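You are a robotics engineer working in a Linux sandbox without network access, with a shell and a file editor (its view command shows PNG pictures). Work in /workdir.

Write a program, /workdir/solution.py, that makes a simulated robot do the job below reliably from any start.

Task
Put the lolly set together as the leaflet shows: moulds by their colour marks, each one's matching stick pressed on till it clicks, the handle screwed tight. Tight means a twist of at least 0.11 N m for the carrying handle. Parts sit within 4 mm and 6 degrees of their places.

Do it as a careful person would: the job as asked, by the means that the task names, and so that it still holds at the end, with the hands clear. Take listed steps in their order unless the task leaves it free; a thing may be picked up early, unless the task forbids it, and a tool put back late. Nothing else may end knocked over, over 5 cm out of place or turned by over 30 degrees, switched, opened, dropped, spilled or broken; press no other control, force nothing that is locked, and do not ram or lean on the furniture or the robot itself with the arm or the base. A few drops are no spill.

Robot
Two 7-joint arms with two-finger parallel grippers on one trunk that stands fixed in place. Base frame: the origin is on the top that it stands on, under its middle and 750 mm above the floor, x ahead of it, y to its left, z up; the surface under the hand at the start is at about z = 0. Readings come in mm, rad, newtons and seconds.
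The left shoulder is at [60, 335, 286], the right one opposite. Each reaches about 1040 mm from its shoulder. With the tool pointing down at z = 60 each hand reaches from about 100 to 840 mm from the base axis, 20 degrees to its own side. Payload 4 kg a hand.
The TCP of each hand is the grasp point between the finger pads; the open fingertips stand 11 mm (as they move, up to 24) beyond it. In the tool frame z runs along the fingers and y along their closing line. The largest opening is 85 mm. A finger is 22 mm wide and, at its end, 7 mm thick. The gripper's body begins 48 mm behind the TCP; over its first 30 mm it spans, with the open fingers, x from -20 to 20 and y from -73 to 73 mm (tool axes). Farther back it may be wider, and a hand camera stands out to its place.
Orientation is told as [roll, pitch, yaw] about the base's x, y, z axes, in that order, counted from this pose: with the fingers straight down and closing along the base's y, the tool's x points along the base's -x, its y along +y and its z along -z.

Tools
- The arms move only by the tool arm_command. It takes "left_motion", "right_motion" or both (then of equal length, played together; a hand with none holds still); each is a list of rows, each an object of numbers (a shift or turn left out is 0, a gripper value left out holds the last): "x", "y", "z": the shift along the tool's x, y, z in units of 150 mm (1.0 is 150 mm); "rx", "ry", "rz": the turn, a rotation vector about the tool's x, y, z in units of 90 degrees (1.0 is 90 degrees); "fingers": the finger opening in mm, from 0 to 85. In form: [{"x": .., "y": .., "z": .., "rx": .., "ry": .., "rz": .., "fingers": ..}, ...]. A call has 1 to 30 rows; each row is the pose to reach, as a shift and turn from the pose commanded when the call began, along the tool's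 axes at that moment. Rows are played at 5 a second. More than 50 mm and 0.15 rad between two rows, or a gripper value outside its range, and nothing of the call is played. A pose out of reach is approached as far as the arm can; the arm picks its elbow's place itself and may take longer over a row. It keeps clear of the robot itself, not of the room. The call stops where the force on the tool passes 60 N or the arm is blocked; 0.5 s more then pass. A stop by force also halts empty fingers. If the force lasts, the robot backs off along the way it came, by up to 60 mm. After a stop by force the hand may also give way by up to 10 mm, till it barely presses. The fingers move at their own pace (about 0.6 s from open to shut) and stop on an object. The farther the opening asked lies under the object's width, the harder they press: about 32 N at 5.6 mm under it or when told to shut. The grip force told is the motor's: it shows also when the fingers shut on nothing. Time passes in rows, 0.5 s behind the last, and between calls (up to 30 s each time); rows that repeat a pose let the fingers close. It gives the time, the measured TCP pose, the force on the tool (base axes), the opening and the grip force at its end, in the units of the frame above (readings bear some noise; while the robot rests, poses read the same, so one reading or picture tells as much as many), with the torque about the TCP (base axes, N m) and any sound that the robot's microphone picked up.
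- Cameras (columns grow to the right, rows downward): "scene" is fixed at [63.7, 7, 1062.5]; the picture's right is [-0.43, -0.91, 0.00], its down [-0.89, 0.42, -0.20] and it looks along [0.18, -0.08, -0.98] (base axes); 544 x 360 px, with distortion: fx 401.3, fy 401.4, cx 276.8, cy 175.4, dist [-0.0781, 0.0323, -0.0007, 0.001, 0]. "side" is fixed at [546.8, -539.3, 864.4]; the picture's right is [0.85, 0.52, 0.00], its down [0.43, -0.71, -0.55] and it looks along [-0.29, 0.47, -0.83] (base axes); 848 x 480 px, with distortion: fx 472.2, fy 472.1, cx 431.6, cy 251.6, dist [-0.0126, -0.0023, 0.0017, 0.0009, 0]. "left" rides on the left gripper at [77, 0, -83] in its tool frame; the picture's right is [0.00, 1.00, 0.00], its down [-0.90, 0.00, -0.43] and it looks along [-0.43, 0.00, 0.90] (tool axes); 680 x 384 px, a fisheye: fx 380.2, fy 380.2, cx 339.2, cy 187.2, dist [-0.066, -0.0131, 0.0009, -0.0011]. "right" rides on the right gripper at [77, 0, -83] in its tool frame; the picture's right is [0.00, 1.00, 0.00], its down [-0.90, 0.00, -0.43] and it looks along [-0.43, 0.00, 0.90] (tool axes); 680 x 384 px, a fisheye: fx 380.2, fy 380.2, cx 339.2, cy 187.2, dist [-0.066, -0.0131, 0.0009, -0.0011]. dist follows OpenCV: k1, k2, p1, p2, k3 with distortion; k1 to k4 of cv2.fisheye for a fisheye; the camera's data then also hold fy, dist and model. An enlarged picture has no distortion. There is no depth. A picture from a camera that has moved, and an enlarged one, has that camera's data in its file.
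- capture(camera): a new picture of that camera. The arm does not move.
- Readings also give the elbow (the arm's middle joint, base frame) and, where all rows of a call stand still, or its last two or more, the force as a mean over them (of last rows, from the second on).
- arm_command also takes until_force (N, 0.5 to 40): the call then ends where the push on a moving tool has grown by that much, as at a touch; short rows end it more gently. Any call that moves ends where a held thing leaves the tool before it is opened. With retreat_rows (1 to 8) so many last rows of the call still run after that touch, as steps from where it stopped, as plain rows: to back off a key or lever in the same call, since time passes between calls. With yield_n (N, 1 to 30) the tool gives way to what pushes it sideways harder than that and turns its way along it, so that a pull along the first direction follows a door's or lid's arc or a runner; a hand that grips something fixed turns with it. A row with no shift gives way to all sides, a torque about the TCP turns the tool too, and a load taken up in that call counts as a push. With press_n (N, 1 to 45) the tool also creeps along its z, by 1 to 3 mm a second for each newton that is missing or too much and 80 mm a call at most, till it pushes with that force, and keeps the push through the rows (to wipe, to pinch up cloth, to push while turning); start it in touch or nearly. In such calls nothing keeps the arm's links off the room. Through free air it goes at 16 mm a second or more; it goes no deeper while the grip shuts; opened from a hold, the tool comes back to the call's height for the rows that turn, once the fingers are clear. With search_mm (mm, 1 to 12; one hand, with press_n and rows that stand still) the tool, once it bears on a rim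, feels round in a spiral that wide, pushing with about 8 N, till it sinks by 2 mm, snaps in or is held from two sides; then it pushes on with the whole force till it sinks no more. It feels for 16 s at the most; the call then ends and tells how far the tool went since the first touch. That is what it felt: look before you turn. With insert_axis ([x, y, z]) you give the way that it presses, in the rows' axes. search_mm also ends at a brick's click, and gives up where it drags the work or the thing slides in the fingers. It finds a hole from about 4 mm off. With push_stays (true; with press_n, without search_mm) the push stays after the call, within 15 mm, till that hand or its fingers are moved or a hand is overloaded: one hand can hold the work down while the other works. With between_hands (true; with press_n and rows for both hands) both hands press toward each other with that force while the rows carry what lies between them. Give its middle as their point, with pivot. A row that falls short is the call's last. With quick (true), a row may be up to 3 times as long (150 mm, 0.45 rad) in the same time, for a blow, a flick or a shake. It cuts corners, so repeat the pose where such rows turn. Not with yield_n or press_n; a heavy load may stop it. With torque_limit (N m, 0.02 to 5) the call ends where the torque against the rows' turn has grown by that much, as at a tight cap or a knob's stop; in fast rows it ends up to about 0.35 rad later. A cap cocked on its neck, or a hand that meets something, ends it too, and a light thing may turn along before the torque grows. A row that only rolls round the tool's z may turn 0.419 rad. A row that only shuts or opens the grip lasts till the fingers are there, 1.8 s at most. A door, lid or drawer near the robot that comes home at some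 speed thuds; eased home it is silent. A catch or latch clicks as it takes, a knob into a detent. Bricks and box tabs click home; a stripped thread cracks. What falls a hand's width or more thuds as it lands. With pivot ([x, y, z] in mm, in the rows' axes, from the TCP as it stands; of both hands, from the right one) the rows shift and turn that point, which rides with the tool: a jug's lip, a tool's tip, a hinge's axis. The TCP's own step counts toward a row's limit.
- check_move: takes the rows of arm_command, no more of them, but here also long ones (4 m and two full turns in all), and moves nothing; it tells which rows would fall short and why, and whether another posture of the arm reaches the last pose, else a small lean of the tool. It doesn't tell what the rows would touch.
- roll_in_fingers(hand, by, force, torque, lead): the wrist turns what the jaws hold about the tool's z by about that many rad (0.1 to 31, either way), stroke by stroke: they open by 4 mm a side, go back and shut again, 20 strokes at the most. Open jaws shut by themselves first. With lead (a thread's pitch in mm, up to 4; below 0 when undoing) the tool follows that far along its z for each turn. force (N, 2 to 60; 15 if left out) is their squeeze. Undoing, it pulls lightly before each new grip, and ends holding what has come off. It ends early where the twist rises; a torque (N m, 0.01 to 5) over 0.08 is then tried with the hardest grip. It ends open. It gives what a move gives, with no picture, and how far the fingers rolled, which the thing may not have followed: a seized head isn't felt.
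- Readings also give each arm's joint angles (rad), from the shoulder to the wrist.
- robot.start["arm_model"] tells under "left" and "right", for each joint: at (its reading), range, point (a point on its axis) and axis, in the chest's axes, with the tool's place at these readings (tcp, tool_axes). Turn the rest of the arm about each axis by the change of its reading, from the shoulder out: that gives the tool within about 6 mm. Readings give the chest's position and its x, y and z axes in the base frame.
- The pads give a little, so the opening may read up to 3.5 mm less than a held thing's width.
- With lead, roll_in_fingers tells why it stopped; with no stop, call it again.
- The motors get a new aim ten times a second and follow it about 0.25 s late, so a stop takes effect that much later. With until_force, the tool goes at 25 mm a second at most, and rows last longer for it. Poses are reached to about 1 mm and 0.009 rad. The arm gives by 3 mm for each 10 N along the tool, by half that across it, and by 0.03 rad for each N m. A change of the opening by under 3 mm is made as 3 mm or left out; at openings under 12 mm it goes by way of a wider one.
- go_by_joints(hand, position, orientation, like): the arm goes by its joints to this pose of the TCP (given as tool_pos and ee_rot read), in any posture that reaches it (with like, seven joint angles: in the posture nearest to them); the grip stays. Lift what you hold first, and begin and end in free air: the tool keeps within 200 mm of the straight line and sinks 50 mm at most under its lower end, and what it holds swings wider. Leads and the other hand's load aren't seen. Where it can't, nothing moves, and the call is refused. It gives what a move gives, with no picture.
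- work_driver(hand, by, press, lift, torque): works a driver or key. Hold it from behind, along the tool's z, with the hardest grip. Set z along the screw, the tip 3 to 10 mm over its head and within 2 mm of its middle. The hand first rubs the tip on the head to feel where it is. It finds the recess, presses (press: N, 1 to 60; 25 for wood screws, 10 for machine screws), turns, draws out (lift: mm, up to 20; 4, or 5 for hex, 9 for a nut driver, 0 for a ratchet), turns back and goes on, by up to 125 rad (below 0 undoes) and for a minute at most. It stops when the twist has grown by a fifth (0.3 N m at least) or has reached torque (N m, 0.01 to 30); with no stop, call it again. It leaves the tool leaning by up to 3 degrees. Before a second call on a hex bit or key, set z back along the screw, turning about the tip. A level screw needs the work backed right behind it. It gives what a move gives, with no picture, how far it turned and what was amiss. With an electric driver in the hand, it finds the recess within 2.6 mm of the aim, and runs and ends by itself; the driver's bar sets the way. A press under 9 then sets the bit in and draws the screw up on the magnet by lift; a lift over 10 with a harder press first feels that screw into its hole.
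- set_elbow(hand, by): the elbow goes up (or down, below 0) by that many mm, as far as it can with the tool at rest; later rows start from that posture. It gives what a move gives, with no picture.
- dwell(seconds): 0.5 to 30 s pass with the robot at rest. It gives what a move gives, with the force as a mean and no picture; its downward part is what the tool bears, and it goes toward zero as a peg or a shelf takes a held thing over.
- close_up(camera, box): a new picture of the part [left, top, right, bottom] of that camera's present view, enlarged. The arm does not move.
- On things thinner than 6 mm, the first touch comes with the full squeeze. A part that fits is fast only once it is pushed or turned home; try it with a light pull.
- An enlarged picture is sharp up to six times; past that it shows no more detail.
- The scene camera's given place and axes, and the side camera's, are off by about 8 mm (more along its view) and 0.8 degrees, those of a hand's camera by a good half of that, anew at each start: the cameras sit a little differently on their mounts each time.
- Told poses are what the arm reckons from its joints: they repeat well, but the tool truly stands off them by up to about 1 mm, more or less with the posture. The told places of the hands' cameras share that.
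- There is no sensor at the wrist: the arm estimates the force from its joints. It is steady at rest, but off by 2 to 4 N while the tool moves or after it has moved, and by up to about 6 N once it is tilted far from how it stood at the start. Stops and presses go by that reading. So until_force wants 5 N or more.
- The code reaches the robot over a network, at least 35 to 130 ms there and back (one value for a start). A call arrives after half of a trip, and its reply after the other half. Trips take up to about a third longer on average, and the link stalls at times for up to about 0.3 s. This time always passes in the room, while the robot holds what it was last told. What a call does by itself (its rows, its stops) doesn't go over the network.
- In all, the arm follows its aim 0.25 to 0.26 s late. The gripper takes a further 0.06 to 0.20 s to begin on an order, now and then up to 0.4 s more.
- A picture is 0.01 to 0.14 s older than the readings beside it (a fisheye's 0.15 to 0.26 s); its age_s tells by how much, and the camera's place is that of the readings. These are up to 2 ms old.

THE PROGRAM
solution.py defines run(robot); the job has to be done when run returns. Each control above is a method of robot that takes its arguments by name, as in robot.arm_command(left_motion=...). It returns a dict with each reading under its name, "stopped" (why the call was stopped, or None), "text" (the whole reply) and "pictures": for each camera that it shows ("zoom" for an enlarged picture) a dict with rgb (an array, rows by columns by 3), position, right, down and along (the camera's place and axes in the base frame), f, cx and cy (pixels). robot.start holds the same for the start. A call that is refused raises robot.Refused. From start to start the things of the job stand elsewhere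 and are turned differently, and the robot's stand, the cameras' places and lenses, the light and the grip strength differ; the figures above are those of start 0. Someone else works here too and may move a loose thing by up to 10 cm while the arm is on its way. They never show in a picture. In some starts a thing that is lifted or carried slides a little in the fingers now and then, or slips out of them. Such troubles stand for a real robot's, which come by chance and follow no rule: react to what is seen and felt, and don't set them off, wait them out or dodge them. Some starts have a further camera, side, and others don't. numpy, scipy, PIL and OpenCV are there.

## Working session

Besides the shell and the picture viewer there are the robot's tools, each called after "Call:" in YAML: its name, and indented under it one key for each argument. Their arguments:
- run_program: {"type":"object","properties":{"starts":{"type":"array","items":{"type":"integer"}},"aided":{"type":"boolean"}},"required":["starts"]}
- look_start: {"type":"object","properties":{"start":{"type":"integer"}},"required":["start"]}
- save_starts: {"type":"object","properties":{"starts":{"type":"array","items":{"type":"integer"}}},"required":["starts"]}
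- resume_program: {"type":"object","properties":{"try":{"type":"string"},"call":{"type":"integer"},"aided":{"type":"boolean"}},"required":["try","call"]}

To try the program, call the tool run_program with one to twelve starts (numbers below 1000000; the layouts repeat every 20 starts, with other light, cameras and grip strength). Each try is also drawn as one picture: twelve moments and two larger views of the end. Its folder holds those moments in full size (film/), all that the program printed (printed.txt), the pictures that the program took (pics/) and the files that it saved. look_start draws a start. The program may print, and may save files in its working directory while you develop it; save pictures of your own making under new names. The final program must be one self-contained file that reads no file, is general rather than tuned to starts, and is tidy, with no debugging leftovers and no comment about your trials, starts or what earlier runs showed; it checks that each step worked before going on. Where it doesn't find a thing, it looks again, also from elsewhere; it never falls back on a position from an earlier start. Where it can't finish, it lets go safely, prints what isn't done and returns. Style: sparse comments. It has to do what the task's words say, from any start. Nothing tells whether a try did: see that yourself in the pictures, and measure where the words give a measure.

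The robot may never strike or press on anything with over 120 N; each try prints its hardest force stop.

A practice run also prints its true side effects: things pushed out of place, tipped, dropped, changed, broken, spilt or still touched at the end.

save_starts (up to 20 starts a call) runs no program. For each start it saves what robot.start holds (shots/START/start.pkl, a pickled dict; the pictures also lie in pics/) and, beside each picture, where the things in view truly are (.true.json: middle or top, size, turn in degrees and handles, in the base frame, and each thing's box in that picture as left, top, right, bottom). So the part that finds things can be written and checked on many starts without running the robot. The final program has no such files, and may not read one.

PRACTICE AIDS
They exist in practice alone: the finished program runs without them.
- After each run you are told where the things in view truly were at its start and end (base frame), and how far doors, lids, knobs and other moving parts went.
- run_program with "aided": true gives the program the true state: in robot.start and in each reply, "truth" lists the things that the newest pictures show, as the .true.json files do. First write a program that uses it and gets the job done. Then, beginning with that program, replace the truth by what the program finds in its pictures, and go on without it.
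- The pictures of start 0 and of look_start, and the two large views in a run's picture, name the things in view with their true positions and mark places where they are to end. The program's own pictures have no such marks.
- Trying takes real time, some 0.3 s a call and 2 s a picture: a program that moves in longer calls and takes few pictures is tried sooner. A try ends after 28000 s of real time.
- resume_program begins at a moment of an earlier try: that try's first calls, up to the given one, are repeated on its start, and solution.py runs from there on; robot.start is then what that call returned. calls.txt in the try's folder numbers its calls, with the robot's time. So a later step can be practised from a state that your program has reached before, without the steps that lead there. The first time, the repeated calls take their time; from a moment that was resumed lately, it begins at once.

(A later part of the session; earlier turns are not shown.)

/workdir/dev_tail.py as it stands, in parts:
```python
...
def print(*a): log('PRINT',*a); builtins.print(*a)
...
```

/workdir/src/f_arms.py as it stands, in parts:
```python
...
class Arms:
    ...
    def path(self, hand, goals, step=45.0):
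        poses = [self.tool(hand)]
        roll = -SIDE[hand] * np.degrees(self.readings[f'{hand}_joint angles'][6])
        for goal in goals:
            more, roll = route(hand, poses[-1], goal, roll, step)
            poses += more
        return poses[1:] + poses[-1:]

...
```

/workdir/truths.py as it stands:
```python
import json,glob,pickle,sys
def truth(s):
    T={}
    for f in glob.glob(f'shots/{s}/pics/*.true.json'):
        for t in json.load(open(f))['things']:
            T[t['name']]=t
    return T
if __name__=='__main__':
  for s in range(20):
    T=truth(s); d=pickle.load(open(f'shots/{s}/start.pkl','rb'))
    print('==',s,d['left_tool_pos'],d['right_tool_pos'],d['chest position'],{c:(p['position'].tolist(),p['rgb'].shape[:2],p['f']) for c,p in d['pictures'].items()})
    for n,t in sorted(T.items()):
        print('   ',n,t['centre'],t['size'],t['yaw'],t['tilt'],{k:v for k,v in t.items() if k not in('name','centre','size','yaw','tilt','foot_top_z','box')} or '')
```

```bash
cd /workdir && cat src/c_vision.py src/d_stand.py
```

```text
# ---------------------------------------------------------------- pictures

HUES = {'red': (-18, -10, 9, 15), 'orange': (11, 17, 30, 34), 'yellow': (38.5, 43, 54, 62),
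        'green': (98, 106, 140, 155), 'blue': (195, 205, 228, 238), 'purple': (250, 262, 300, 318)}
PALEST = {'red': 0.36, 'orange': 0.42, 'yellow': 0.38, 'green': 0.26, 'blue': 0.34, 'purple': 0.26}
LOOSE, ERECT, FLAT = (20, 20, 20, 20, 20, 20), (20, 20, 20, 0.01, 0.01, 20), (20, 20, 0.01, 0.01, 0.01, 20)


def sample(image, uv, outside=0.0):
    uv = uv.astype(np.float32)
    return cv2.remap(image, uv[..., 0], uv[..., 1], cv2.INTER_LINEAR, borderValue=outside)


def fill(mask, uv, value=1):
    cv2.fillConvexPoly(mask, cv2.convexHull(np.round(uv * 16).astype(np.int32)), value, shift=4)


class View:
    """An enlarged hand-camera picture; mount is that camera's shared correction."""

    def __init__(self, picture, mount, gap):
        u, _, v = np.linalg.svd(np.array([picture['right'], picture['down'], picture['along']], float).T)
        self.told, self.mount = pose(u @ v, picture['position']), mount
        self.f, self.centre = picture['f'], np.array([picture['cx'], picture['cy']])
        rgb = cv2.GaussianBlur(picture['rgb'].astype(np.float32), (0, 0), 0.7)
        some = rgb[::4, ::4].reshape(-1, 3)
        grey = some[(np.ptp(some, axis=1) < 0.25 * some.max(1)) & (some.max(1) > 80) & (some.max(1) < 245)]
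        if len(grey) > 500:
            rgb /= np.median(grey / grey.mean(1, keepdims=True), axis=0)
        self.rgb, self.maps = rgb, {}
        hidden = np.zeros(rgb.shape[:2], np.uint8)
        for piece in fingers(gap):
            fill(hidden, self.pixels(apply(inverse(CAMERA @ mount), grown(piece, 1.5))))
        self.clear = 1 - hidden

    @property
    def place(self):
        return self.told @ self.mount

    def without(self, pieces):
        """This view with the given pieces blanked out."""
        view = copy(self)
        view.clear = self.clear.copy()
        for piece in pieces:
            fill(view.clear, self.project(grown(piece, 1)), 0)
        return view

    def pixels(self, local):
        return local[..., :2] / np.maximum(local[..., 2:], 5.0) * self.f + self.centre

    def project(self, points):
        return self.pixels(apply(inverse(self.place), points))

    def on_level(self, uv, z):
        rays = np.c_[(uv - self.centre) / self.f, np.ones(len(uv))] @ self.place[:3, :3].T
        return self.place[:3, 3] + rays * ((z - self.place[2, 3]) / rays[:, 2])[:, None]

    def scale(self, point):
        return self.f / max(apply(inverse(self.place), point)[2], 5.0)

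    def shows(self, points):
        return sample(self.clear, self.project(points).reshape(1, -1, 2))[0] > 0.5

    def colour(self, name):
        """How surely each pixel has this colour, 0 to 255."""
        if name not in self.maps:
            hue, sat, value = cv2.split(cv2.cvtColor(self.rgb / 255, cv2.COLOR_RGB2HSV))
            hue = (hue + 30) % 360 - 30
            a, b, c, d = HUES[name]
            palest = PALEST[name] + (0.022 * np.maximum(hue - 20, 0) if name == 'orange' else 0)
            sure = ramp(hue, a, b) * ramp(hue, d, c) * ramp(sat - palest, -0.07, 0.07) * ramp(sat * value, 0.015, 0.04)
            self.maps[name] = (255 * sure).astype(np.uint8)
        return self.maps[name]


def outline(shape, T, view, spacing=4.0):
    """Points on the shape's silhouette and round its flat pieces: in its own frame, in pixels, normals, piece."""
    C = inverse(view.place) @ T
    eye, hulls, found = inverse(C)[:3, 3], {}, []
    for number, piece in enumerate(shape):
        flat = np.ptp(piece[:, 2]) == 0
        if flat and found and angle(eye - piece.mean(0), (0, 0, 1)) > 72:
            continue
        uv = view.pixels(apply(C, piece))
        corners = cv2.convexHull(uv.astype(np.float32), returnPoints=False).ravel()
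        following = np.roll(corners, -1)
        sides = uv[following] - uv[corners]
        length = norm(sides) + 1e-9
        normals = np.c_[sides[:, 1], -sides[:, 0]] / length[:, None]
        if not flat:
            hulls[number] = normals, (normals * uv[corners]).sum(1)
        ends = np.cumsum(length)
        count = int(np.clip(ends[-1] / spacing, 8, 160))
        along = (np.arange(count) + 0.5) * ends[-1] / count
        k = np.searchsorted(ends, along)
        part = ((ends[k] - along) / length[k])[:, None]
        points = piece[corners[k]] * part + piece[following[k]] * (1 - part)
        found.append((points, view.pixels(apply(C, points)), normals[k], np.full(count, number)))
    points, uv, normals, owner = map(np.concatenate, zip(*found))
    keep, flat = sample(view.clear, uv[None])[0] > 0.5, ~np.isin(owner, list(hulls))
    for number, (n, d) in hulls.items():
        keep &= flat | (owner == number) | ((uv @ n.T - d).max(1) > 0.5)
    return points[keep], uv[keep], normals[keep], owner[keep]


def find_edges(view, uv, normals, colours, reach):
    """Offset in pixels of the likeliest edge along each normal, and how clear that edge is."""
    steps = np.arange(-reach - 4, reach + 5)
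    line = uv[:, None] + steps[:, None] * normals[:, None]
    across = normals[:, None, ::-1] * (1, -1)
    rgb = sum(sample(view.rgb, line + k * across) for k in (-1.5, 0, 1.5)) / 3
    rise = np.gradient(np.log(rgb + 25), axis=1)
    strength, clear = np.zeros((2, *rise.shape[:2]))
    for name in set(colours):
        own = colours == name
        if name == 'plain':
            strength[own] = norm(rise[own])
            clear[own] = strength[own] / (strength[own] + 0.03)
        elif name == 'dark':
            strength[own] = np.maximum(rise[own].mean(2), 0)
            clear[own] = strength[own] ** 2 / (strength[own] ** 2 + 0.06 ** 2)
        else:
            strength[own] = norm(rise[own] - 0.6 * rise[own].mean(2, keepdims=True))
            inside = ndimage.uniform_filter1d(sample(view.colour(name), line[own]) / 255, 3, axis=1)
            border = np.maximum(np.roll(inside, 3, 1), 0.35) * (1 - np.roll(inside, -3, 1))  # glare may bleach the inside
            clear[own] = border * strength[own] / (strength[own] + 0.04)
    clear *= ndimage.minimum_filter1d(sample(view.clear, line), 7, axis=1)
    clear *= strength >= ndimage.maximum_filter1d(strength, 3, axis=1)
    k = 4 + (clear * np.exp(-0.5 * (steps / reach) ** 2))[:, 4:-4].argmax(1)
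    rows = np.arange(len(uv))
    a, b, c = (strength[rows, k + j] for j in (-1, 0, 1))
    return steps[k] + np.clip(0.5 * (c - a) / np.maximum(2 * b - a - c, 1e-6), -0.5, 0.5), clear[rows, k]


def fit(shape, colour, T, views, reach=6.0, trust=LOOSE, axes=np.eye(3), pivot=None):
    """Moves the shape onto the edges in the views; returns its pose and the share of its outline on edges.
    trust: how far (mm, degrees) it may shift along these axes and turn about them through its point pivot."""
    pivot = np.vstack(shape).mean(0) if pivot is None else pivot
    slack = np.ravel([(0.002 * view.f, 0.002 * view.f, 0.0005 * view.f, 0.0005 * view.f) for view in views])
    stiffness = 1 / np.r_[trust[:3], np.radians(trust[3:]), slack] ** 2  # each view may be shifted, and its edges swollen
    names = np.broadcast_to(colour, len(shape))
    gone, share = np.zeros(len(stiffness)), 0.0
    for width in np.maximum(reach * np.array([1, 1, 0.7, 0.5, 0.35, 0.25, 0.2, 0.2]), 1.0):
        about, rows = apply(T, pivot), []
        for k, view in enumerate(views):
            points, uv, normals, owner = outline(shape, T, view)
            if not len(uv):
                continue
            scale, own = view.scale(about), slice(6 + 4 * k, 10 + 4 * k)
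            span = max(2, int(round(width * scale)))
            J = np.zeros((len(uv), len(gone)))
            J[:, own] = np.c_[normals, names[owner] == 'dark', names[owner] != 'dark']
            offset, weight = find_edges(view, uv + (J @ gone)[:, None] * normals, normals, names[owner], span)
            world = apply(T, points)
            local = apply(inverse(view.place), world)
            g = np.c_[normals, -(normals * local[:, :2]).sum(1) / local[:, 2]] * view.f / local[:, 2:]
            g = g @ view.place[:3, :3].T
            J[:, :6] = np.c_[g @ axes, np.cross(world - about, g) @ axes]
            hit = (weight > 0.15) & (abs(offset) < max(1.2, 0.6 * scale))
            rows.append((J, offset, weight * min(1, 25 / len(uv)), np.full(len(uv), 0.35 * span), hit))
        if not rows:
            return T, 0.0
        J, offset, weight, spread, hit = map(np.concatenate, zip(*rows))
        step, share = np.zeros(len(gone)), hit.mean()
        for _ in range(4):
            w = weight / (spread ** 2 + (offset - J @ step) ** 2)
            step = np.linalg.solve(J.T * w @ J + np.diag(stiffness), J.T @ (w * offset) - stiffness * gone)
        T, gone = nudged(T, np.r_[axes @ step[:3], axes @ step[3:6]], about), gone + step
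    return T, share

# ---------------------------------------------------------------- the stand, and the cameras' mounts

def spot_stand(view):
    """The stand's pose and the colours of those of its marks that this view shows."""
    seen = []
    for name in COLOURS:
        for blob in cv2.findContours((view.colour(name) > 128).astype(np.uint8), cv2.RETR_EXTERNAL, cv2.CHAIN_APPROX_NONE)[0]:
            if len(blob) > 25:
                flat = view.on_level(blob[:, 0].astype(float), DECK)[:, :2].astype(np.float32)
                middle, size, heading = cv2.minAreaRect(flat)
                if 30 < max(size) < 41 and 6 < min(size) < 14 and cv2.contourArea(flat) > 0.7 * size[0] * size[1]:
                    seen.append((name, np.array(middle), (heading + 90 * (size[0] < size[1])) % 180 - 90))
    middles = np.array([mark.mean(0) for mark in MARKS])
    best = None, {}
    for _, middle, heading in seen:
        for mark in middles:
            T = shift(*middle) @ turn('z', heading) @ shift(*-mark[:2])
            pairs = {k: s for k, m in enumerate(apply(T, middles)[:, :2]) for s in seen if norm(s[1] - m) < 14}
            if len(pairs) > max(3, len(best[1])) and len({PLACES[k][1] for k in pairs} - {0}) == 2:
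                a, b = middles[list(pairs), :2], np.array([s[1] for s in pairs.values()])
                yaw = np.angle(((b - b.mean(0)) @ (1, 1j) * ((a - a.mean(0)) @ (1, -1j))).sum(), deg=True)
                best = shift(*b.mean(0)) @ turn('z', yaw) @ shift(*-a.mean(0)), {k: s[0] for k, s in pairs.items()}
    return best


def calibrate(views, stand, colours):
    """Corrects the mount of one hand's camera from its views of the marks; returns the stand's pose."""
    corners = np.vstack(MARKS)
    fits = [(view, *fit(MARKS, colours, stand, [view], reach=12)) for view in views]
    seen = [(view, view.project(apply(T, corners))) for view, T, share in fits if share > 0.6]
    if len(seen) < 3:
        raise Setback('the colour marks were not seen well enough')

    def small(v):
        return pose(matrix(v[3:] / 300), v[:3])

    def moved(x):
        return shift(*x[:2]) @ stand @ turn('z', x[2])

    def errors(x):
        points = apply(moved(x), corners)
        misfit = [view.pixels(apply(inverse(view.told @ small(x[3:9] + e)), points)) - uv
                  for (view, uv), e in zip(seen, x[9:].reshape(-1, 6))]
        return np.r_[np.ravel(misfit) / 0.3, x[3:9] / 5, x[9:] / 0.35]

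    x = least_squares(errors, np.zeros(9 + 6 * len(seen))).x
    if abs(x[9:]).max() > 2:
        raise Setback('the views of the stand do not agree')
    views[0].mount[:] = small(x[3:9])
    return moved(x)
```

```bash
cd /workdir && for s in 10 12 14 16; do echo "--- $s"; grep -n 'CHECK\|PRINT\|DROP' runs/016_start$s/log.txt | grep -v 'every row is in reach' | cut -c1-170 | awk 'NR<=36'; done | head -150
```

```text
--- 10
73:DROP yellow mould [330.5 -14.8 198.1]
75:PRINT test drop of yellow mould
121:DROP orange mould [ 346.4 -329.9  199. ]
123:PRINT test drop of orange mould
142:PRINT the orange mould is no longer where it was
157:PRINT the orange mould is no longer where it was
175:PRINT the orange mould is no longer where it was
190:PRINT the orange mould is no longer where it was
226:PRINT the orange mould is no longer where it was
344:DROP red mould [ 409.9 -264.2  209.5]
346:PRINT test drop of red mould
414:DROP purple mould [267.4 -66.  198.7]
416:PRINT test drop of purple mould
458:PRINT the blue mould is no longer where it was
489:PRINT the arm did not get through: out of reach
518:#476 CHECK left hand would fall short: row 2, 3, 4, 5, 6, 7, 8, 9, 10, 11, 12, 13, 14, 15, 16, 17, 18 (row 2: joint 1 at its end (1 is at the shoulder); short by 4.0 
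519:#477 CHECK left hand would fall short: row 3, 4, 5, 6, 7, 8, 9, 10, 11, 12, 13, 14, 15, 16, 17, 18, 19 (row 3: joint 1 at its end (1 is at the shoulder); short by 2.0
521:PRINT the left arm cannot get there
524:#479 CHECK left hand would fall short: row 2, 3, 4, 5, 6, 7, 8, 9, 10, 11, 12, 13, 14, 15, 16, 17, 18 (row 2: joint 1 at its end (1 is at the shoulder); short by 3.0 
525:#480 CHECK left hand would fall short: row 3, 4, 5, 6, 7, 8, 9, 10, 11, 12, 13, 14, 15, 16, 17, 18, 19 (row 3: joint 1 at its end (1 is at the shoulder); short by 3.0
527:PRINT the left arm cannot get there
528:#481 CHECK left hand would fall short: row 2, 3, 4, 5, 6, 7, 8, 9, 10, 11, 12, 13, 14, 15, 16, 17, 18 (row 2: joint 1 at its end (1 is at the shoulder); short by 3.0 
529:#482 CHECK left hand would fall short: row 3, 4, 5, 6, 7, 8, 9, 10, 11, 12, 13, 14, 15, 16, 17, 18, 19 (row 3: joint 1 at its end (1 is at the shoulder); short by 3.0
531:PRINT the left arm cannot get there
532:#483 CHECK left hand would fall short: row 2, 3, 4, 5, 6, 7, 8, 9, 10, 11, 12, 13, 14, 15, 16, 17, 18 (row 2: joint 1 at its end (1 is at the shoulder); short by 3.0 
533:#484 CHECK left hand would fall short: row 3, 4, 5, 6, 7, 8, 9, 10, 11, 12, 13, 14, 15, 16, 17, 18, 19 (row 3: joint 1 at its end (1 is at the shoulder); short by 3.0
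535:PRINT the left arm cannot get there
537:#485 CHECK left hand would fall short: row 2, 3, 4, 5, 6, 7, 8, 9, 10, 11, 12, 13, 14, 15, 16, 17, 18 (row 2: joint 1 at its end (1 is at the shoulder); short by 3.0 
538:#486 CHECK left hand would fall short: row 3, 4, 5, 6, 7, 8, 9, 10, 11, 12, 13, 14, 15, 16, 17, 18, 19 (row 3: joint 1 at its end (1 is at the shoulder); short by 3.0
540:PRINT the left arm cannot get there
542:#487 CHECK left hand would fall short: row 2, 3, 4, 5, 6, 7, 8, 9, 10, 11, 12, 13, 14, 15, 16, 17, 18 (row 2: joint 1 at its end (1 is at the shoulder); short by 3.0 
543:#488 CHECK left hand would fall short: row 3, 4, 5, 6, 7, 8, 9, 10, 11, 12, 13, 14, 15, 16, 17, 18, 19 (row 3: joint 1 at its end (1 is at the shoulder); short by 3.0
545:PRINT the left arm cannot get there
547:#489 CHECK left hand would fall short: row 2, 3, 4, 5, 6, 7, 8, 9, 10, 11, 12, 13, 14, 15, 16, 17, 18 (row 2: joint 1 at its end (1 is at the shoulder); short by 3.0 
548:#490 CHECK left hand would fall short: row 3, 4, 5, 6, 7, 8, 9, 10, 11, 12, 13, 14, 15, 16, 17, 18, 19 (row 3: joint 1 at its end (1 is at the shoulder); short by 3.0
550:PRINT the left arm cannot get there
--- 12
73:DROP yellow mould [352.6   7.  217.4]
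75:PRINT test drop of yellow mould
233:DROP green mould [300.9 188.4 156.5]
235:PRINT test drop of green mould
282:DROP yellow stick [ 301.7 -140.8  207.1]
284:PRINT test drop of yellow stick
382:DROP red stick [299.8  76.7 181.2]
384:PRINT test drop of red stick
414:PRINT the red stick missed its mould
430:PRINT the red stick missed its mould
446:PRINT the red stick missed its mould
505:PRINT the red stick missed its mould
521:PRINT the red stick missed its mould
537:PRINT the red stick missed its mould
555:DROP purple stick [ 211.1 -249.3  189.6]
557:PRINT test drop of purple stick
630:DROP green stick [233.7  -9.8 244.4]
632:PRINT test drop of green stick
694:#627 CHECK left hand would fall short: row 17 (row 17: joint 5, 6 at its end (1 is at the shoulder); short by 17.0 mm and 2.601 rad; another posture of the arm reache
695:#628 CHECK left hand would fall short: row 18 (row 18: joint 5, 6 at its end (1 is at the shoulder); short by 24.0 mm and 4.643 rad; another posture of the arm reache
740:#667 CHECK left hand would fall short: row 17 (row 17: joint 5, 6 at its end (1 is at the shoulder); short by 24.0 mm and 4.957 rad; another posture of the arm reache
741:#668 CHECK left hand would fall short: row 3, 4, 5, 18 (row 3: joint 5, 7 at its end (1 is at the shoulder); short by 134.0 mm and 0.314 rad; another posture of the a
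744:#671 CHECK left hand would fall short: row 17, 18, 19, 20, 21, 22 (row 17: joint 5, 7 at its end (1 is at the shoulder); short by 8.0 mm and 1.222 rad; another postur
745:#672 CHECK left hand would fall short: row 2, 3, 4, 5, 6, 18, 19, 20, 21, 22, 23 (row 2: joint 5, 7 at its end (1 is at the shoulder); short by 56.0 mm and 0.122 rad;
749:PRINT the hand met something on its way down
820:#752 CHECK right hand would fall short: row 11, 12, 13, 14, 15, 16, 17 (row 11: joint 1 at its end (1 is at the shoulder); short by 23.0 mm and 0.14 rad; another post
821:#753 CHECK right hand would fall short: row 13, 14, 15, 16, 17, 18, 19, 20, 21, 22, 23 (row 13: joint 1 at its end (1 is at the shoulder); short by 19.0 mm and 0.122 
822:PRINT the right arm cannot get there
830:#762 CHECK right hand would fall short: row 10, 11, 12, 13, 14, 15, 16, 17 (row 10: joint 1 at its end (1 is at the shoulder); short by 4.0 mm and 0.017 rad; another 
831:#763 CHECK right hand would fall short: row 13, 14, 15, 16, 17, 18, 19, 20, 21, 22, 23 (row 13: joint 1 at its end (1 is at the shoulder); short by 20.0 mm and 0.14 r
832:PRINT the right arm cannot get there
853:PRINT the green stick is no longer where it was
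867:PRINT the arm did not get through: out of reach
893:PRINT the arm did not get through: out of reach
895:#825 CHECK left hand would fall short: row 11, 12, 13, 14 (row 11: joint 3, 5 at its end (1 is at the shoulder); short by 16.0 mm and 0.087 rad; another posture of th
896:#826 CHECK left hand would fall short: row 12, 13, 14, 15, 16 (row 12: joint 3, 5 at its end (1 is at the shoulder); short by 16.0 mm and 0.105 rad; another posture o
--- 14
72:DROP yellow mould [387.  201.  199.7]
74:PRINT test drop of yellow mould
119:DROP orange mould [ 282.7 -399.3  176.6]
121:PRINT test drop of orange mould
265:DROP yellow stick [ 303.9 -143.6  209.8]
267:PRINT test drop of yellow stick
291:#249 CHECK left hand would fall short: row 16, 17 (row 16: joint 4 at its end (1 is at the shoulder); short by 26.0 mm and 0.227 rad; no clear posture reaches the las
292:#250 CHECK left hand would fall short: row 18, 19, 20, 21 (row 18: joint 4 at its end (1 is at the shoulder); short by 9.0 mm and 0.122 rad; no clear posture reaches 
294:PRINT the left arm cannot get there
297:#252 CHECK left hand would fall short: row 15, 16 (row 15: joint 4 at its end (1 is at the shoulder); short by 26.0 mm and 0.227 rad; no clear posture reaches the las
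298:#253 CHECK left hand would fall short: row 17, 18, 19, 20 (row 17: joint 4 at its end (1 is at the shoulder); short by 10.0 mm and 0.122 rad; no clear posture reaches
300:PRINT the left arm cannot get there
302:#254 CHECK left hand would fall short: row 15, 16 (row 15: joint 4 at its end (1 is at the shoulder); short by 26.0 mm and 0.227 rad; no clear posture reaches the las
303:#255 CHECK left hand would fall short: row 17, 18, 19, 20 (row 17: joint 4 at its end (1 is at the shoulder); short by 10.0 mm and 0.122 rad; no clear posture reaches
305:PRINT the left arm cannot get there
306:#256 CHECK left hand would fall short: row 15, 16 (row 15: joint 4 at its end (1 is at the shoulder); short by 26.0 mm and 0.227 rad; no clear posture reaches the las
307:#257 CHECK left hand would fall short: row 17, 18, 19, 20 (row 17: joint 4 at its end (1 is at the shoulder); short by 10.0 mm and 0.122 rad; no clear posture reaches
309:PRINT the left arm cannot get there
310:#258 CHECK left hand would fall short: row 15, 16 (row 15: joint 4 at its end (1 is at the shoulder); short by 26.0 mm and 0.227 rad; no clear posture reaches the las
311:#259 CHECK left hand would fall short: row 17, 18, 19, 20 (row 17: joint 4 at its end (1 is at the shoulder); short by 10.0 mm and 0.122 rad; no clear posture reaches
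313:PRINT the left arm cannot get there
315:#260 CHECK left hand would fall short: row 15, 16 (row 15: joint 4 at its end (1 is at the shoulder); short by 26.0 mm and 0.227 rad; no clear posture reaches the las
316:#261 CHECK left hand would fall short: row 17, 18, 19, 20 (row 17: joint 4 at its end (1 is at the shoulder); short by 10.0 mm and 0.122 rad; no clear posture reaches
318:PRINT the left arm cannot get there
320:#262 CHECK left hand would fall short: row 15, 16 (row 15: joint 4 at its end (1 is at the shoulder); short by 26.0 mm and 0.227 rad; no clear posture reaches the las
321:#263 CHECK left hand would fall short: row 17, 18, 19, 20 (row 17: joint 4 at its end (1 is at the shoulder); short by 10.0 mm and 0.122 rad; no clear posture reaches
323:PRINT the left arm cannot get there
325:#264 CHECK left hand would fall short: row 15, 16 (row 15: joint 4 at its end (1 is at the shoulder); short by 26.0 mm and 0.227 rad; no clear posture reaches the las
326:#265 CHECK left hand would fall short: row 17, 18, 19, 20 (row 17: joint 4 at its end (1 is at the shoulder); short by 10.0 mm and 0.122 rad; no clear posture reaches
328:PRINT the left arm cannot get there
329:#266 CHECK left hand would fall short: row 15, 16 (row 15: joint 4 at its end (1 is at the shoulder); short by 26.0 mm and 0.227 rad; no clear posture reaches the las
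330:#267 CHECK left hand would fall short: row 17, 18, 19, 20 (row 17: joint 4 at its end (1 is at the shoulder); short by 10.0 mm and 0.122 rad; no clear posture reaches
332:PRINT the left arm cannot get there
333:#268 CHECK left hand would fall short: row 15, 16 (row 15: joint 4 at its end (1 is at the shoulder); short by 26.0 mm and 0.227 rad; no clear posture reaches the las
334:#269 CHECK left hand would fall short: row 17, 18, 19, 20 (row 17: joint 4 at its end (1 is at the shoulder); short by 10.0 mm and 0.122 rad; no clear posture reaches
336:PRINT the left arm cannot get there
--- 16
74:DROP yellow mould [336.3 -43.4 199.7]
76:PRINT test drop of yellow mould
176:DROP purple mould [245.9 -35.4 199.2]
178:PRINT test drop of purple mould
378:DROP purple stick [ 208.5 -171.   134.2]
380:PRINT test drop of purple stick
407:PRINT the purple stick is not fast yet
445:DROP blue stick [227.4 335.3 170.9]
447:PRINT test drop of blue stick
498:DROP green stick [ 198.3 -228.2  243.8]
500:PRINT test drop of green stick
514:#451 CHECK right hand would fall short: row 20, 21, 22, 23, 24, 25, 26, 27, 28, 29 (row 20: the arm would meet the robot's body; short by 3.0 mm and 0.052 rad; no cle
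515:#452 CHECK right hand would fall short: row 16, 17, 18, 19, 20 (row 16: the arm would meet the robot's body; short by 34.0 mm and 0.0 rad; no clear posture reaches th
518:#453 CHECK right hand would fall short: row 17, 18, 19, 20, 21, 23, 24, 25 (row 17: the arm would meet the robot's body; short by 8.0 mm and 0.087 rad; no clear postu
519:#454 CHECK right hand would fall short: row 15, 16, 17, 18, 19 (row 15: the arm would meet the robot's body; short by 18.0 mm and 0.0 rad; no clear posture reaches th
522:#455 CHECK right hand would fall short: row 20, 21 (row 20: the arm would meet the robot's body; short by 29.0 mm and 0.0 rad; no clear posture reaches the last pose 
523:#456 CHECK right hand would fall short: row 17 (row 17: the arm would meet the robot's body; short by 25.0 mm and 0.0 rad; no clear posture reaches the last pose from
526:#457 CHECK right hand would fall short: row 16, 17 (row 16: the arm would meet the robot's body; short by 24.0 mm and 0.0 rad; no clear posture reaches the last pose 
527:#458 CHECK right hand would fall short: row 22, 23 (row 22: the arm would meet the robot's body; short by 26.0 mm and 0.0 rad; no clear posture reaches the last pose 
530:#459 CHECK right hand would fall short: row 19, 21, 22, 23, 24 (row 19: the arm would meet the robot's body; short by 45.0 mm and 0.0 rad; no clear posture reaches th
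531:#460 CHECK right hand would fall short: row 15, 17, 18 (row 15: the arm would meet the robot's body; short by 12.0 mm and 0.0 rad; no clear posture reaches the last p
534:#461 CHECK right hand would fall short: row 23, 24, 26, 27, 28, 29 (row 23: the arm would meet the robot's body; short by 10.0 mm and 0.0 rad; no clear posture reache
535:#462 CHECK right hand would fall short: row 18, 20, 21 (row 18: the arm would meet the robot's body; short by 12.0 mm and 0.0 rad; no clear posture reaches the last p
601:#517 CHECK right hand would fall short: row 20, 21, 22 (row 20: the arm would meet the robot's body; short by 27.0 mm and 0.0 rad; no clear posture reaches the last p
602:#518 CHECK right hand would fall short: row 18, 19 (row 18: the arm would meet the robot's body; short by 25.0 mm and 0.0 rad; no clear posture reaches the last pose 
605:#519 CHECK right hand would fall short: row 11, 12, 13, 14, 15, 16 (row 11: the arm would meet the robot's body; short by 24.0 mm and 0.0 rad; no clear posture reache
606:#520 CHECK right hand would fall short: row 14, 15, 16 (row 14: the arm would meet the robot's body; short by 57.0 mm and 0.0 rad; no clear posture reaches the last p
610:#523 CHECK left hand would fall short: row 17 (row 17: the arm would meet the robot's body; short by 28.0 mm and 0.0 rad; no clear posture reaches the last pose from 
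611:#524 CHECK left hand would fall short: row 20 (row 20: the arm would meet the robot's body; short by 28.0 mm and 0.0 rad; no clear posture reaches the last pose from 
615:#527 CHECK left hand would fall short: row 22 (row 22: the arm would meet the robot's body; short by 28.0 mm and 0.0 rad; no clear posture reaches the last pose from 
616:#528 CHECK left hand would fall short: row 26 (row 26: the arm would meet the robot's body; short by 28.0 mm and 0.0 rad; no clear posture reaches the last pose from 
619:#529 CHECK left hand would fall short: row 19, 23, 24 (row 19: the arm would meet the other arm; short by 30.0 mm and 0.0 rad; no clear posture reaches the last pose 
620:#530 CHECK left hand would fall short: row 25, 29, 30 (row 25: the arm would meet the other arm; short by 30.0 mm and 0.0 rad; no clear posture reaches the last pose 
623:#531 CHECK right hand would fall short: row 12, 13, 14, 15, 16, 17, 18, 19, 20, 21, 22 (row 12: the arm would meet the robot's body; short by 15.0 mm and 0.105 rad; n
624:#532 CHECK right hand would fall short: row 21, 22, 23, 24, 25, 26 (row 21: the arm would meet the robot's body; short by 17.0 mm and 0.0 rad; no clear posture reache
627:#533 CHECK right hand would fall short: row 12, 13, 14, 15, 16, 17, 18, 19, 20, 21, 22, 23, 24 (row 12: the arm would meet the robot's body; short by 26.0 mm and 0.22
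```

```bash
cd /workdir && cat dev.py && cat > t16.py <<'E'
import pickle,sys,numpy as np
np.set_printoptions(suppress=True,precision=2,linewidth=200)
def load(n):
    f=open('runs/%s/rec.pkl'%n,'rb'); R=[]
    try:
        while 1: R.append(pickle.load(f))
    except EOFError: pass
    return R
if __name__=='__main__':
    R=load(sys.argv[1]); h=sys.argv[2]; a,b,s=map(int,sys.argv[3:6])
    if a==0: print(R[0][h+'_joint angles'],R[0][h+'_elbow'])
    for i in range(max(a,1),min(b,len(R)),s):
        n,kw,q=R[i]
        if isinstance(q,dict) and h+'_joint angles' in q: print(i,n[:7],np.array(q[h+'_joint angles']),np.array(q[h+'_elbow']).round(),np.array(q[h+'_tool_pos']).round(),np.degrees(q[h+'_ee_rot']).round())
E
python - <<'E'
import sys; sys.path.insert(0,'/workdir')
import os; os.chdir('/workdir')
from t16 import *
R=load('016_start10'); m=R[0]['arm_model']
print(m.keys())
for h in ('left','right'):
    print(h, {k:v for k,v in m[h].items()})
E
python t16.py 016_start10 left 0 480 20
```

```text
import glob,pickle,time,sys
for _f in sorted(glob.glob('/workdir/src/*.py')): exec(compile(open(_f).read(),_f,'exec'))
from PIL import Image
from truths import truth
np.set_printoptions(suppress=True,precision=2,linewidth=200)
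def loadv(f,mounts):
    p=pickle.load(open(f,'rb')); v=View(p,mounts[p['hand']],p['read'][p['hand']+'_finger_gap']); v.name=f.split('/')[-1][:-4]; v.hand=p['hand']; v.p={k:x for k,x in p.items() if k!='rgb'}; return v
def desc(T):
    return '%s yaw %.1f tilt %.1f'%(T[:3,3].round(1),np.degrees(np.arctan2(T[1,0],T[0,0])),tilt(T))
def draw(view,items,crop=None,size=None,pad=25):
    im=np.clip(view.rgb,0,255).astype('u1').copy(); o=np.zeros(2); k=1
    if crop is not None:
        uv=view.project(crop); c=(uv.min(0)+uv.max(0))/2; r=np.ptp(uv,axis=0).max()/2+pad; o=c-r; k=(size or 400)/(2*r)
        im=cv2.warpAffine(im,np.array([[k,0,-k*o[0]],[0,k,-k*o[1]]]),(size or 400,)*2,flags=cv2.INTER_CUBIC)
    for shape,T in items:
        for u in outline(shape,T,view,spacing=6/k)[1]: cv2.circle(im,tuple(np.round((u-o)*k*16).astype(int)),14,(0,255,255),-1,cv2.LINE_AA,4)
    return im
def save(ims,cols,f='/workdir/pics/m.png'):
    ims=list(ims)
    while len(ims)%cols: ims.append(ims[0]*0)
    Image.fromarray(np.vstack([np.hstack(ims[i:i+cols]) for i in range(0,len(ims),cols)])).save(f)
def setup(s,run='005'):
    m={h:np.eye(4) for h in HANDS}; D=f'/workdir/runs/{run}_start{s}/'
    sv=[loadv(f,m) for f in sorted(glob.glob(D+'s[lr]?.pkl'))]
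    T,c=max((spot_stand(v) for v in sv[:3]),key=lambda r:len(r[1])); c=[c[k] for k in range(6)]
    S={h:calibrate([v for v in sv if v.hand==h],T,c) for h in HANDS}
    return m,S,c,sv,D
import json,os
def _all(f):
    f=open(f,'rb'); L=[]
    try:
        while 1: L.append(pickle.load(f))
    except Exception: return L
class Run:
    """Run('009_start1'): .view(n) picture of call n, .job(n) state at the last wrapped step that began at or before call n, .tool(n,h), .true(n,name)"""
    def __init__(s,name):
        s.d=f'/workdir/runs/{name}/'; s.L=_all(s.d+'rec.pkl'); s.S=_all(s.d+'state.pkl'); s.mounts=s.S[-1][3] if s.S else {h:np.eye(4) for h in HANDS}
        s.pic=dict(zip([k for k in range(1,len(s.L)) if s.L[k][0]=='close_up' and not isinstance(s.L[k][2],str)],sorted(glob.glob(s.d+'pics/*zoom.png'),key=lambda f:int(f.split('/')[-1].split('_')[0]))))
    def read(s,n):
        n=min(n,len(s.L)-1)
        while n and (isinstance(s.L[n][2],str) or 'left_tool_pos' not in s.L[n][2]): n-=1
        return s.L[n][2] if n else s.L[0]
    def tool(s,n,h):
        r=s.read(n); return pose(Rotation.from_euler('xyz',r[h+'_ee_rot']).as_matrix()@TOOL_AT_REST,r[h+'_tool_pos'])
    def view(s,n):
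        h=s.L[n][1]['camera']; v=View({**s.L[n][2]['pictures']['zoom'],'rgb':np.array(Image.open(s.pic[n]).convert('RGB'))},s.mounts[h],s.read(n)[h+'_finger_gap']); v.hand=h; v.n=n; return v
    def true(s,n,name): return [(t['name'],t['centre'],t['yaw'],t['tilt']) for t in s.L[n][2].get('truth') or [] if all(w in t['name'] for w in name.split())]
    def job(s,n,step=None):
        class Rb: start=s.L[0]
        j=Job(Rb); j.arms.readings=s.read(n); j.arms.mounts=s.mounts
        for e in s.S:
            if e[0]>n: break
            if e[7] is not None: j.clutter=e[7]
            if step and e[1]!=step: continue
            j.stand,j.colours,j.racks=e[4:7]
            for p,d in zip(j.parts,e[8]): vars(p).update(d)
            j.part=next((p for p in j.parts if p.name==e[2]),None)
        j.by={p.name:p for p in j.parts}; return j
dict_keys(['left', 'right'])
left {'at': [0.18151, 0.41801, -0.51836, 1.49295, 0.21118, 1.28666, 2.41938], 'range': [[-3.05433, 3.05433], [-2.19911, 2.19911], [-3.05433, 3.05433], [0.03491, 2.53073], [-3.05433, 3.05433], [-2.04204, 2.04204], [-3.05433, 3.05433]], 'point': [[60.0, 330.0, -128.3], [61.0, 335.3, 0.0], [146.1, 326.1, 192.3], [226.2, 305.8, 385.9], [372.5, 168.6, 328.7], [448.7, 101.3, 299.0], [448.6, 101.2, 131.5]], 'axis': [[0.0, 0.0, -1.0], [0.1805, 0.9836, 0.0], [0.3992, -0.0733, 0.9139], [0.6022, 0.7726, -0.2011], [0.7203, -0.6345, -0.2804], [0.661, 0.7504, 0.0], [0.0, 0.0001, -1.0]], 'slides': [False, False, False, False, False, False, False], 'tcp': [448.6, 101.2, -10.5], 'tool_axes': [[-1.0, -0.0001, 0.0], [-0.0001, 1.0, 0.0001], [0.0, 0.0001, -1.0]]}
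right {'at': [-0.64472, 0.53669, -1.32121, 1.4289, 0.51889, 1.56591, 2.50193], 'range': [[-3.05433, 3.05433], [-2.19911, 2.19911], [-3.05433, 3.05433], [0.03491, 2.53073], [-3.05433, 3.05433], [-2.04204, 2.04204], [-3.05433, 3.05433]], 'point': [[60.0, -330.0, -128.3], [56.8, -334.3, 0.0], [138.9, -404.0, 180.8], [221.6, -464.2, 364.8], [385.5, -335.4, 367.2], [470.4, -272.0, 366.8], [470.5, -271.8, 199.4]], 'axis': [[0.0, 0.0, 1.0], [0.601, 0.7993, 0.0], [-0.4087, 0.3073, -0.8594], [-0.5171, 0.6979, 0.4955], [-0.8023, -0.597, 0.0036], [-0.597, 0.8023, -0.0005], [-0.0014, -0.0004, 1.0]], 'slides': [False, False, False, False, False, False, False], 'tcp': [470.7, -271.7, 57.3], 'tool_axes': [[-1.0, 0.0, -0.0014], [0.0, 1.0, 0.0004], [0.0014, 0.0004, -1.0]]}
[0.182, 0.417, -0.518, 1.492, 0.211, 1.286, 2.419] [225.9, 306.0, 672.1]
1 arm_com [-0.13 -0.11 -0.18  1.8  -0.02  1.34  1.46] [ 12. 329. 704.] [357. 309. 358.] [-6.  0. 94.]
61 arm_com [ 0.26  0.17  0.34  2.15 -0.08  0.83  1.89] [133. 317. 700.] [362. 340. 177.] [ 0.  0. 80.]
81 arm_com [ 0.38  0.04  0.63  1.75 -0.03  1.35  0.26] [ 84. 328. 706.] [382. 399. 329.] [  0.  -0. 180.]
101 arm_com [ 0.38  0.04  0.63  1.75 -0.03  1.35  0.26] [ 84. 328. 706.] [382. 399. 329.] [  0.  -0. 180.]
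121 arm_com [ 0.38  0.04  0.63  1.75 -0.03  1.35  0.26] [ 84. 328. 706.] [382. 399. 329.] [  0.  -0. 180.]
141 arm_com [ 0.38  0.04  0.63  1.75 -0.03  1.36  0.26] [ 84. 328. 706.] [382. 399. 329.] [ -0.  -0. 180.]
161 arm_com [ 0.37  0.04  0.62  1.75 -0.03  1.35  0.26] [ 83. 328. 706.] [382. 399. 329.] [  0.  -0. 180.]
241 arm_com [ 0.98 -0.71  0.93  1.89  0.63  1.01 -0.12] [-84. 558. 609.] [424. 520. 417.] [   0.   40. -180.]
261 arm_com [ 1.12  0.74  0.63  1.79 -1.79  1.03  0.61] [192.  75. 593.] [ 412. -224.  192.] [  54.    0. -180.]
281 arm_com [ 1.4   0.66  0.67  1.54 -0.45  1.1   1.11] [112.  74. 616.] [331. -96. 160.] [ 0.  0. 80.]
321 arm_com [ 1.11  0.12  1.49  1.76 -0.12  1.37  0.41] [ 95. 285. 703.] [380. 400. 330.] [  0.  -0. 180.]
341 arm_com [ 1.22  0.72  0.85  1.78 -1.65  1.13  0.46] [164.  70. 600.] [ 412. -194.  213.] [ 50.  -1. 180.]
361 arm_com [ 1.42  0.61  0.81  1.71 -0.5   1.06  1.3 ] [103.  90. 629.] [342. -29. 159.] [ 1.  0. 80.]
401 arm_com [ 1.81 -0.05  2.03  1.76  0.05  1.36  0.21] [ 78. 341. 706.] [380. 400. 332.] [  -0.    0. -180.]
421 arm_com [ 1.81 -0.05  2.03  1.76  0.05  1.36  0.21] [ 78. 341. 706.] [380. 400. 332.] [  -0.    0. -180.]
441 arm_com [ 3.06 -0.96  1.68  1.92  1.28  0.45 -1.93] [400. 345. 533.] [ 350. -190.  250.] [  50.   -1. -179.]
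461 arm_com [ 1.89 -0.84  1.1   1.77  0.74  1.77 -0.79] [164. 623. 570.] [378. 400. 329.] [   0.    0. -180.]
```

```bash
cd /workdir && ./lg 016_start10 'DROP orange mould' 62 | cut -c1-170; grep -h 'CHECK' runs/016_start10/log.txt | sed -n 12p; python - <<'E'
import os; os.chdir('/workdir')
import sys; sys.path.insert(0,'.')
from t16 import *
R=load('016_start10'); print(R[476][2]['text'][:900])
R=load('016_start14'); print(R[249][2]['text'][:900])
E
```

```text
DROP orange mould [ 346.4 -329.9 199. ]
#107 t175 right=2 [346.6, -330.2, 199] F[-1, -1, 0] g0/22 
PRINT test drop of orange mould
#108 t176 right=2 [346.6, -330.2, 199] F[-1, -1, 0] g8/0 
#109 t177 right=2 [346.4, -330.3, 210.1] F[0, 0, 0] g8/0 
== orange mould
#111 t182 right=18 [378.5, -415.9, 308.4] F[-1, -1, 0] g85.1/0 
#114 t186 right=14 [338.2, -331.2, 304.1] F[0, -1, 2] g85.1/0 
#117 t189 right=14 [377.5, -243.6, 307.7] F[0, -2, 1] g85.1/0 
 track_stand True q0.96 [299.3 -90.1 0. ] yaw -9.3 tilt 0 TRUE [299, -90, 35] yaw -99 tilt 0 
 find_in_seat None q0.11 None TRUE [285, -373, 21] yaw 77 tilt 88 
 search orange mould q0.15 [ 284.9 -373.3 20.1] yaw -102.8 tilt 89.3 cpu2
 grip 40.1 right w39+26 lean21 z34 final0
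 dragplan 17.8 right [ 0. 90. 0.] [ 257.5 -372.7 59.7] yaw -1.8 tilt 160 cpu2
#120 t199 right=14 [257, -358.6, 203] F[0, -1, 0] g7.6/0 
#121 t203 right=8 until=10 [257.5, -357.8, 118.4] F[1, -2, 1] g7.6/0 
 look_at EXC q0.76 [ 284.9 -373.3 20.1] yaw -102.8 tilt 89.3 TRUE [285, -373, 21] yaw 77 tilt 88 
PRINT the orange mould is no longer where it was
#123 t205 right=8 [257, -357.7, 210.2] F[1, -2, 1] g7.6/0 
== orange mould
#125 t210 right=15 [287.6, -460.3, 308.8] F[1, 0, 0] g85.1/0 
#128 t213 right=14 [262.7, -369, 303.5] F[-1, 0, 1] g85.1/0 
#131 t217 right=14 [317.5, -291.3, 308.1] F[0, -2, 0] g85.1/0 
 track_stand True q0.96 [299.3 -90. 0. ] yaw -9.3 tilt 0 TRUE [299, -90, 35] yaw -99 tilt 0 
 find_in_seat [335.2 -96. 17. ] yaw 81.7 tilt 0 q0.00 None TRUE [285, -373, 21] yaw 77 tilt 88 
 grip 0 right w23+26 lean0 z76 final1
#134 t220 right=8 [335.9, -96.1, 168.6] F[0, 0, 1] g49/0 
 look_at EXC q0.22 [335.2 -96. 59.5] yaw 81.7 tilt 0 TRUE [285, -373, 21] yaw 77 tilt 88 
PRINT the orange mould is no longer where it was
#136 t222 right=4 [336, -96.8, 209.7] F[-1, -1, 1] g49/0 
== orange mould
#138 t227 right=17 [414.8, -141.2, 308.9] F[0, -2, 0] g85.1/0 
#141 t230 right=14 [328.6, -100.8, 303.7] F[0, 0, 1] g85.1/0 
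#144 t234 right=14 [303.3, -10.6, 309.5] F[0, -2, -1] g85.1/0 
 track_stand True q0.99 [299.3 -90. 0. ] yaw -9.3 tilt 0 TRUE [299, -90, 35] yaw -99 tilt 0 
 find_in_seat None q0.10 None TRUE [285, -373, 21] yaw 77 tilt 88 
 search orange mould q0.63 [ 288.1 -364.8 27.1] yaw 18.3 tilt 82.6 
 grip 40 right w20+26 lean18 z34 final0
 dragplan 25.8 right [ 7.8 -29. 0. ] [ 266.1 -355.2 77.9] yaw -0 tilt 160 cpu1
#147 t242 right=19 [267.1, -376.6, 211.2] F[0, 0, 0] g8/0 
#148 t246 right=8 until=10 [266.7, -376.1, 135] F[0, 0, 0] g8/0 
 look_at EXC q0.25 [ 288.1 -364.8 27.1] yaw 18.3 tilt 82.6 TRUE [285, -373, 21] yaw 77 tilt 88 
PRINT the orange mould is no longer where it was
#150 t248 right=7 [266.3, -376.4, 210] F[0, -2, 1] g8/0 
== orange mould
#152 t252 right=15 [294.3, -449.8, 308.1] F[0, 0, 0] g85.1/0 
#155 t256 right=14 [267.5, -359.4, 304.3] F[0, -1, 1] g85.1/0 
#158 t260 right=14 [317.3, -279.3, 307.8] F[0, -1, 1] g85.1/0 
#486 CHECK left hand would fall short: row 3, 4, 5, 6, 7, 8, 9, 10, 11, 12, 13, 14, 15, 16, 17, 18, 19 (row 3: joint 1 at its end (1 is at the shoulder); short by 3.0 mm and 0.052 r
left hand would fall short: row 2, 3, 4, 5, 6, 7, 8, 9, 10, 11, 12, 13, 14, 15, 16, 17, 18 (row 2: joint 1 at its end (1 is at the shoulder); short by 4.0 mm and 0.192 rad; another posture of the arm reaches the last pose)
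left hand would fall short: row 16, 17 (row 16: joint 4 at its end (1 is at the shoulder); short by 26.0 mm and 0.227 rad; no clear posture reaches the last pose from here; it does with the tool turned by [-0.192, -0.192, 0.0] rad about the base axes)
```

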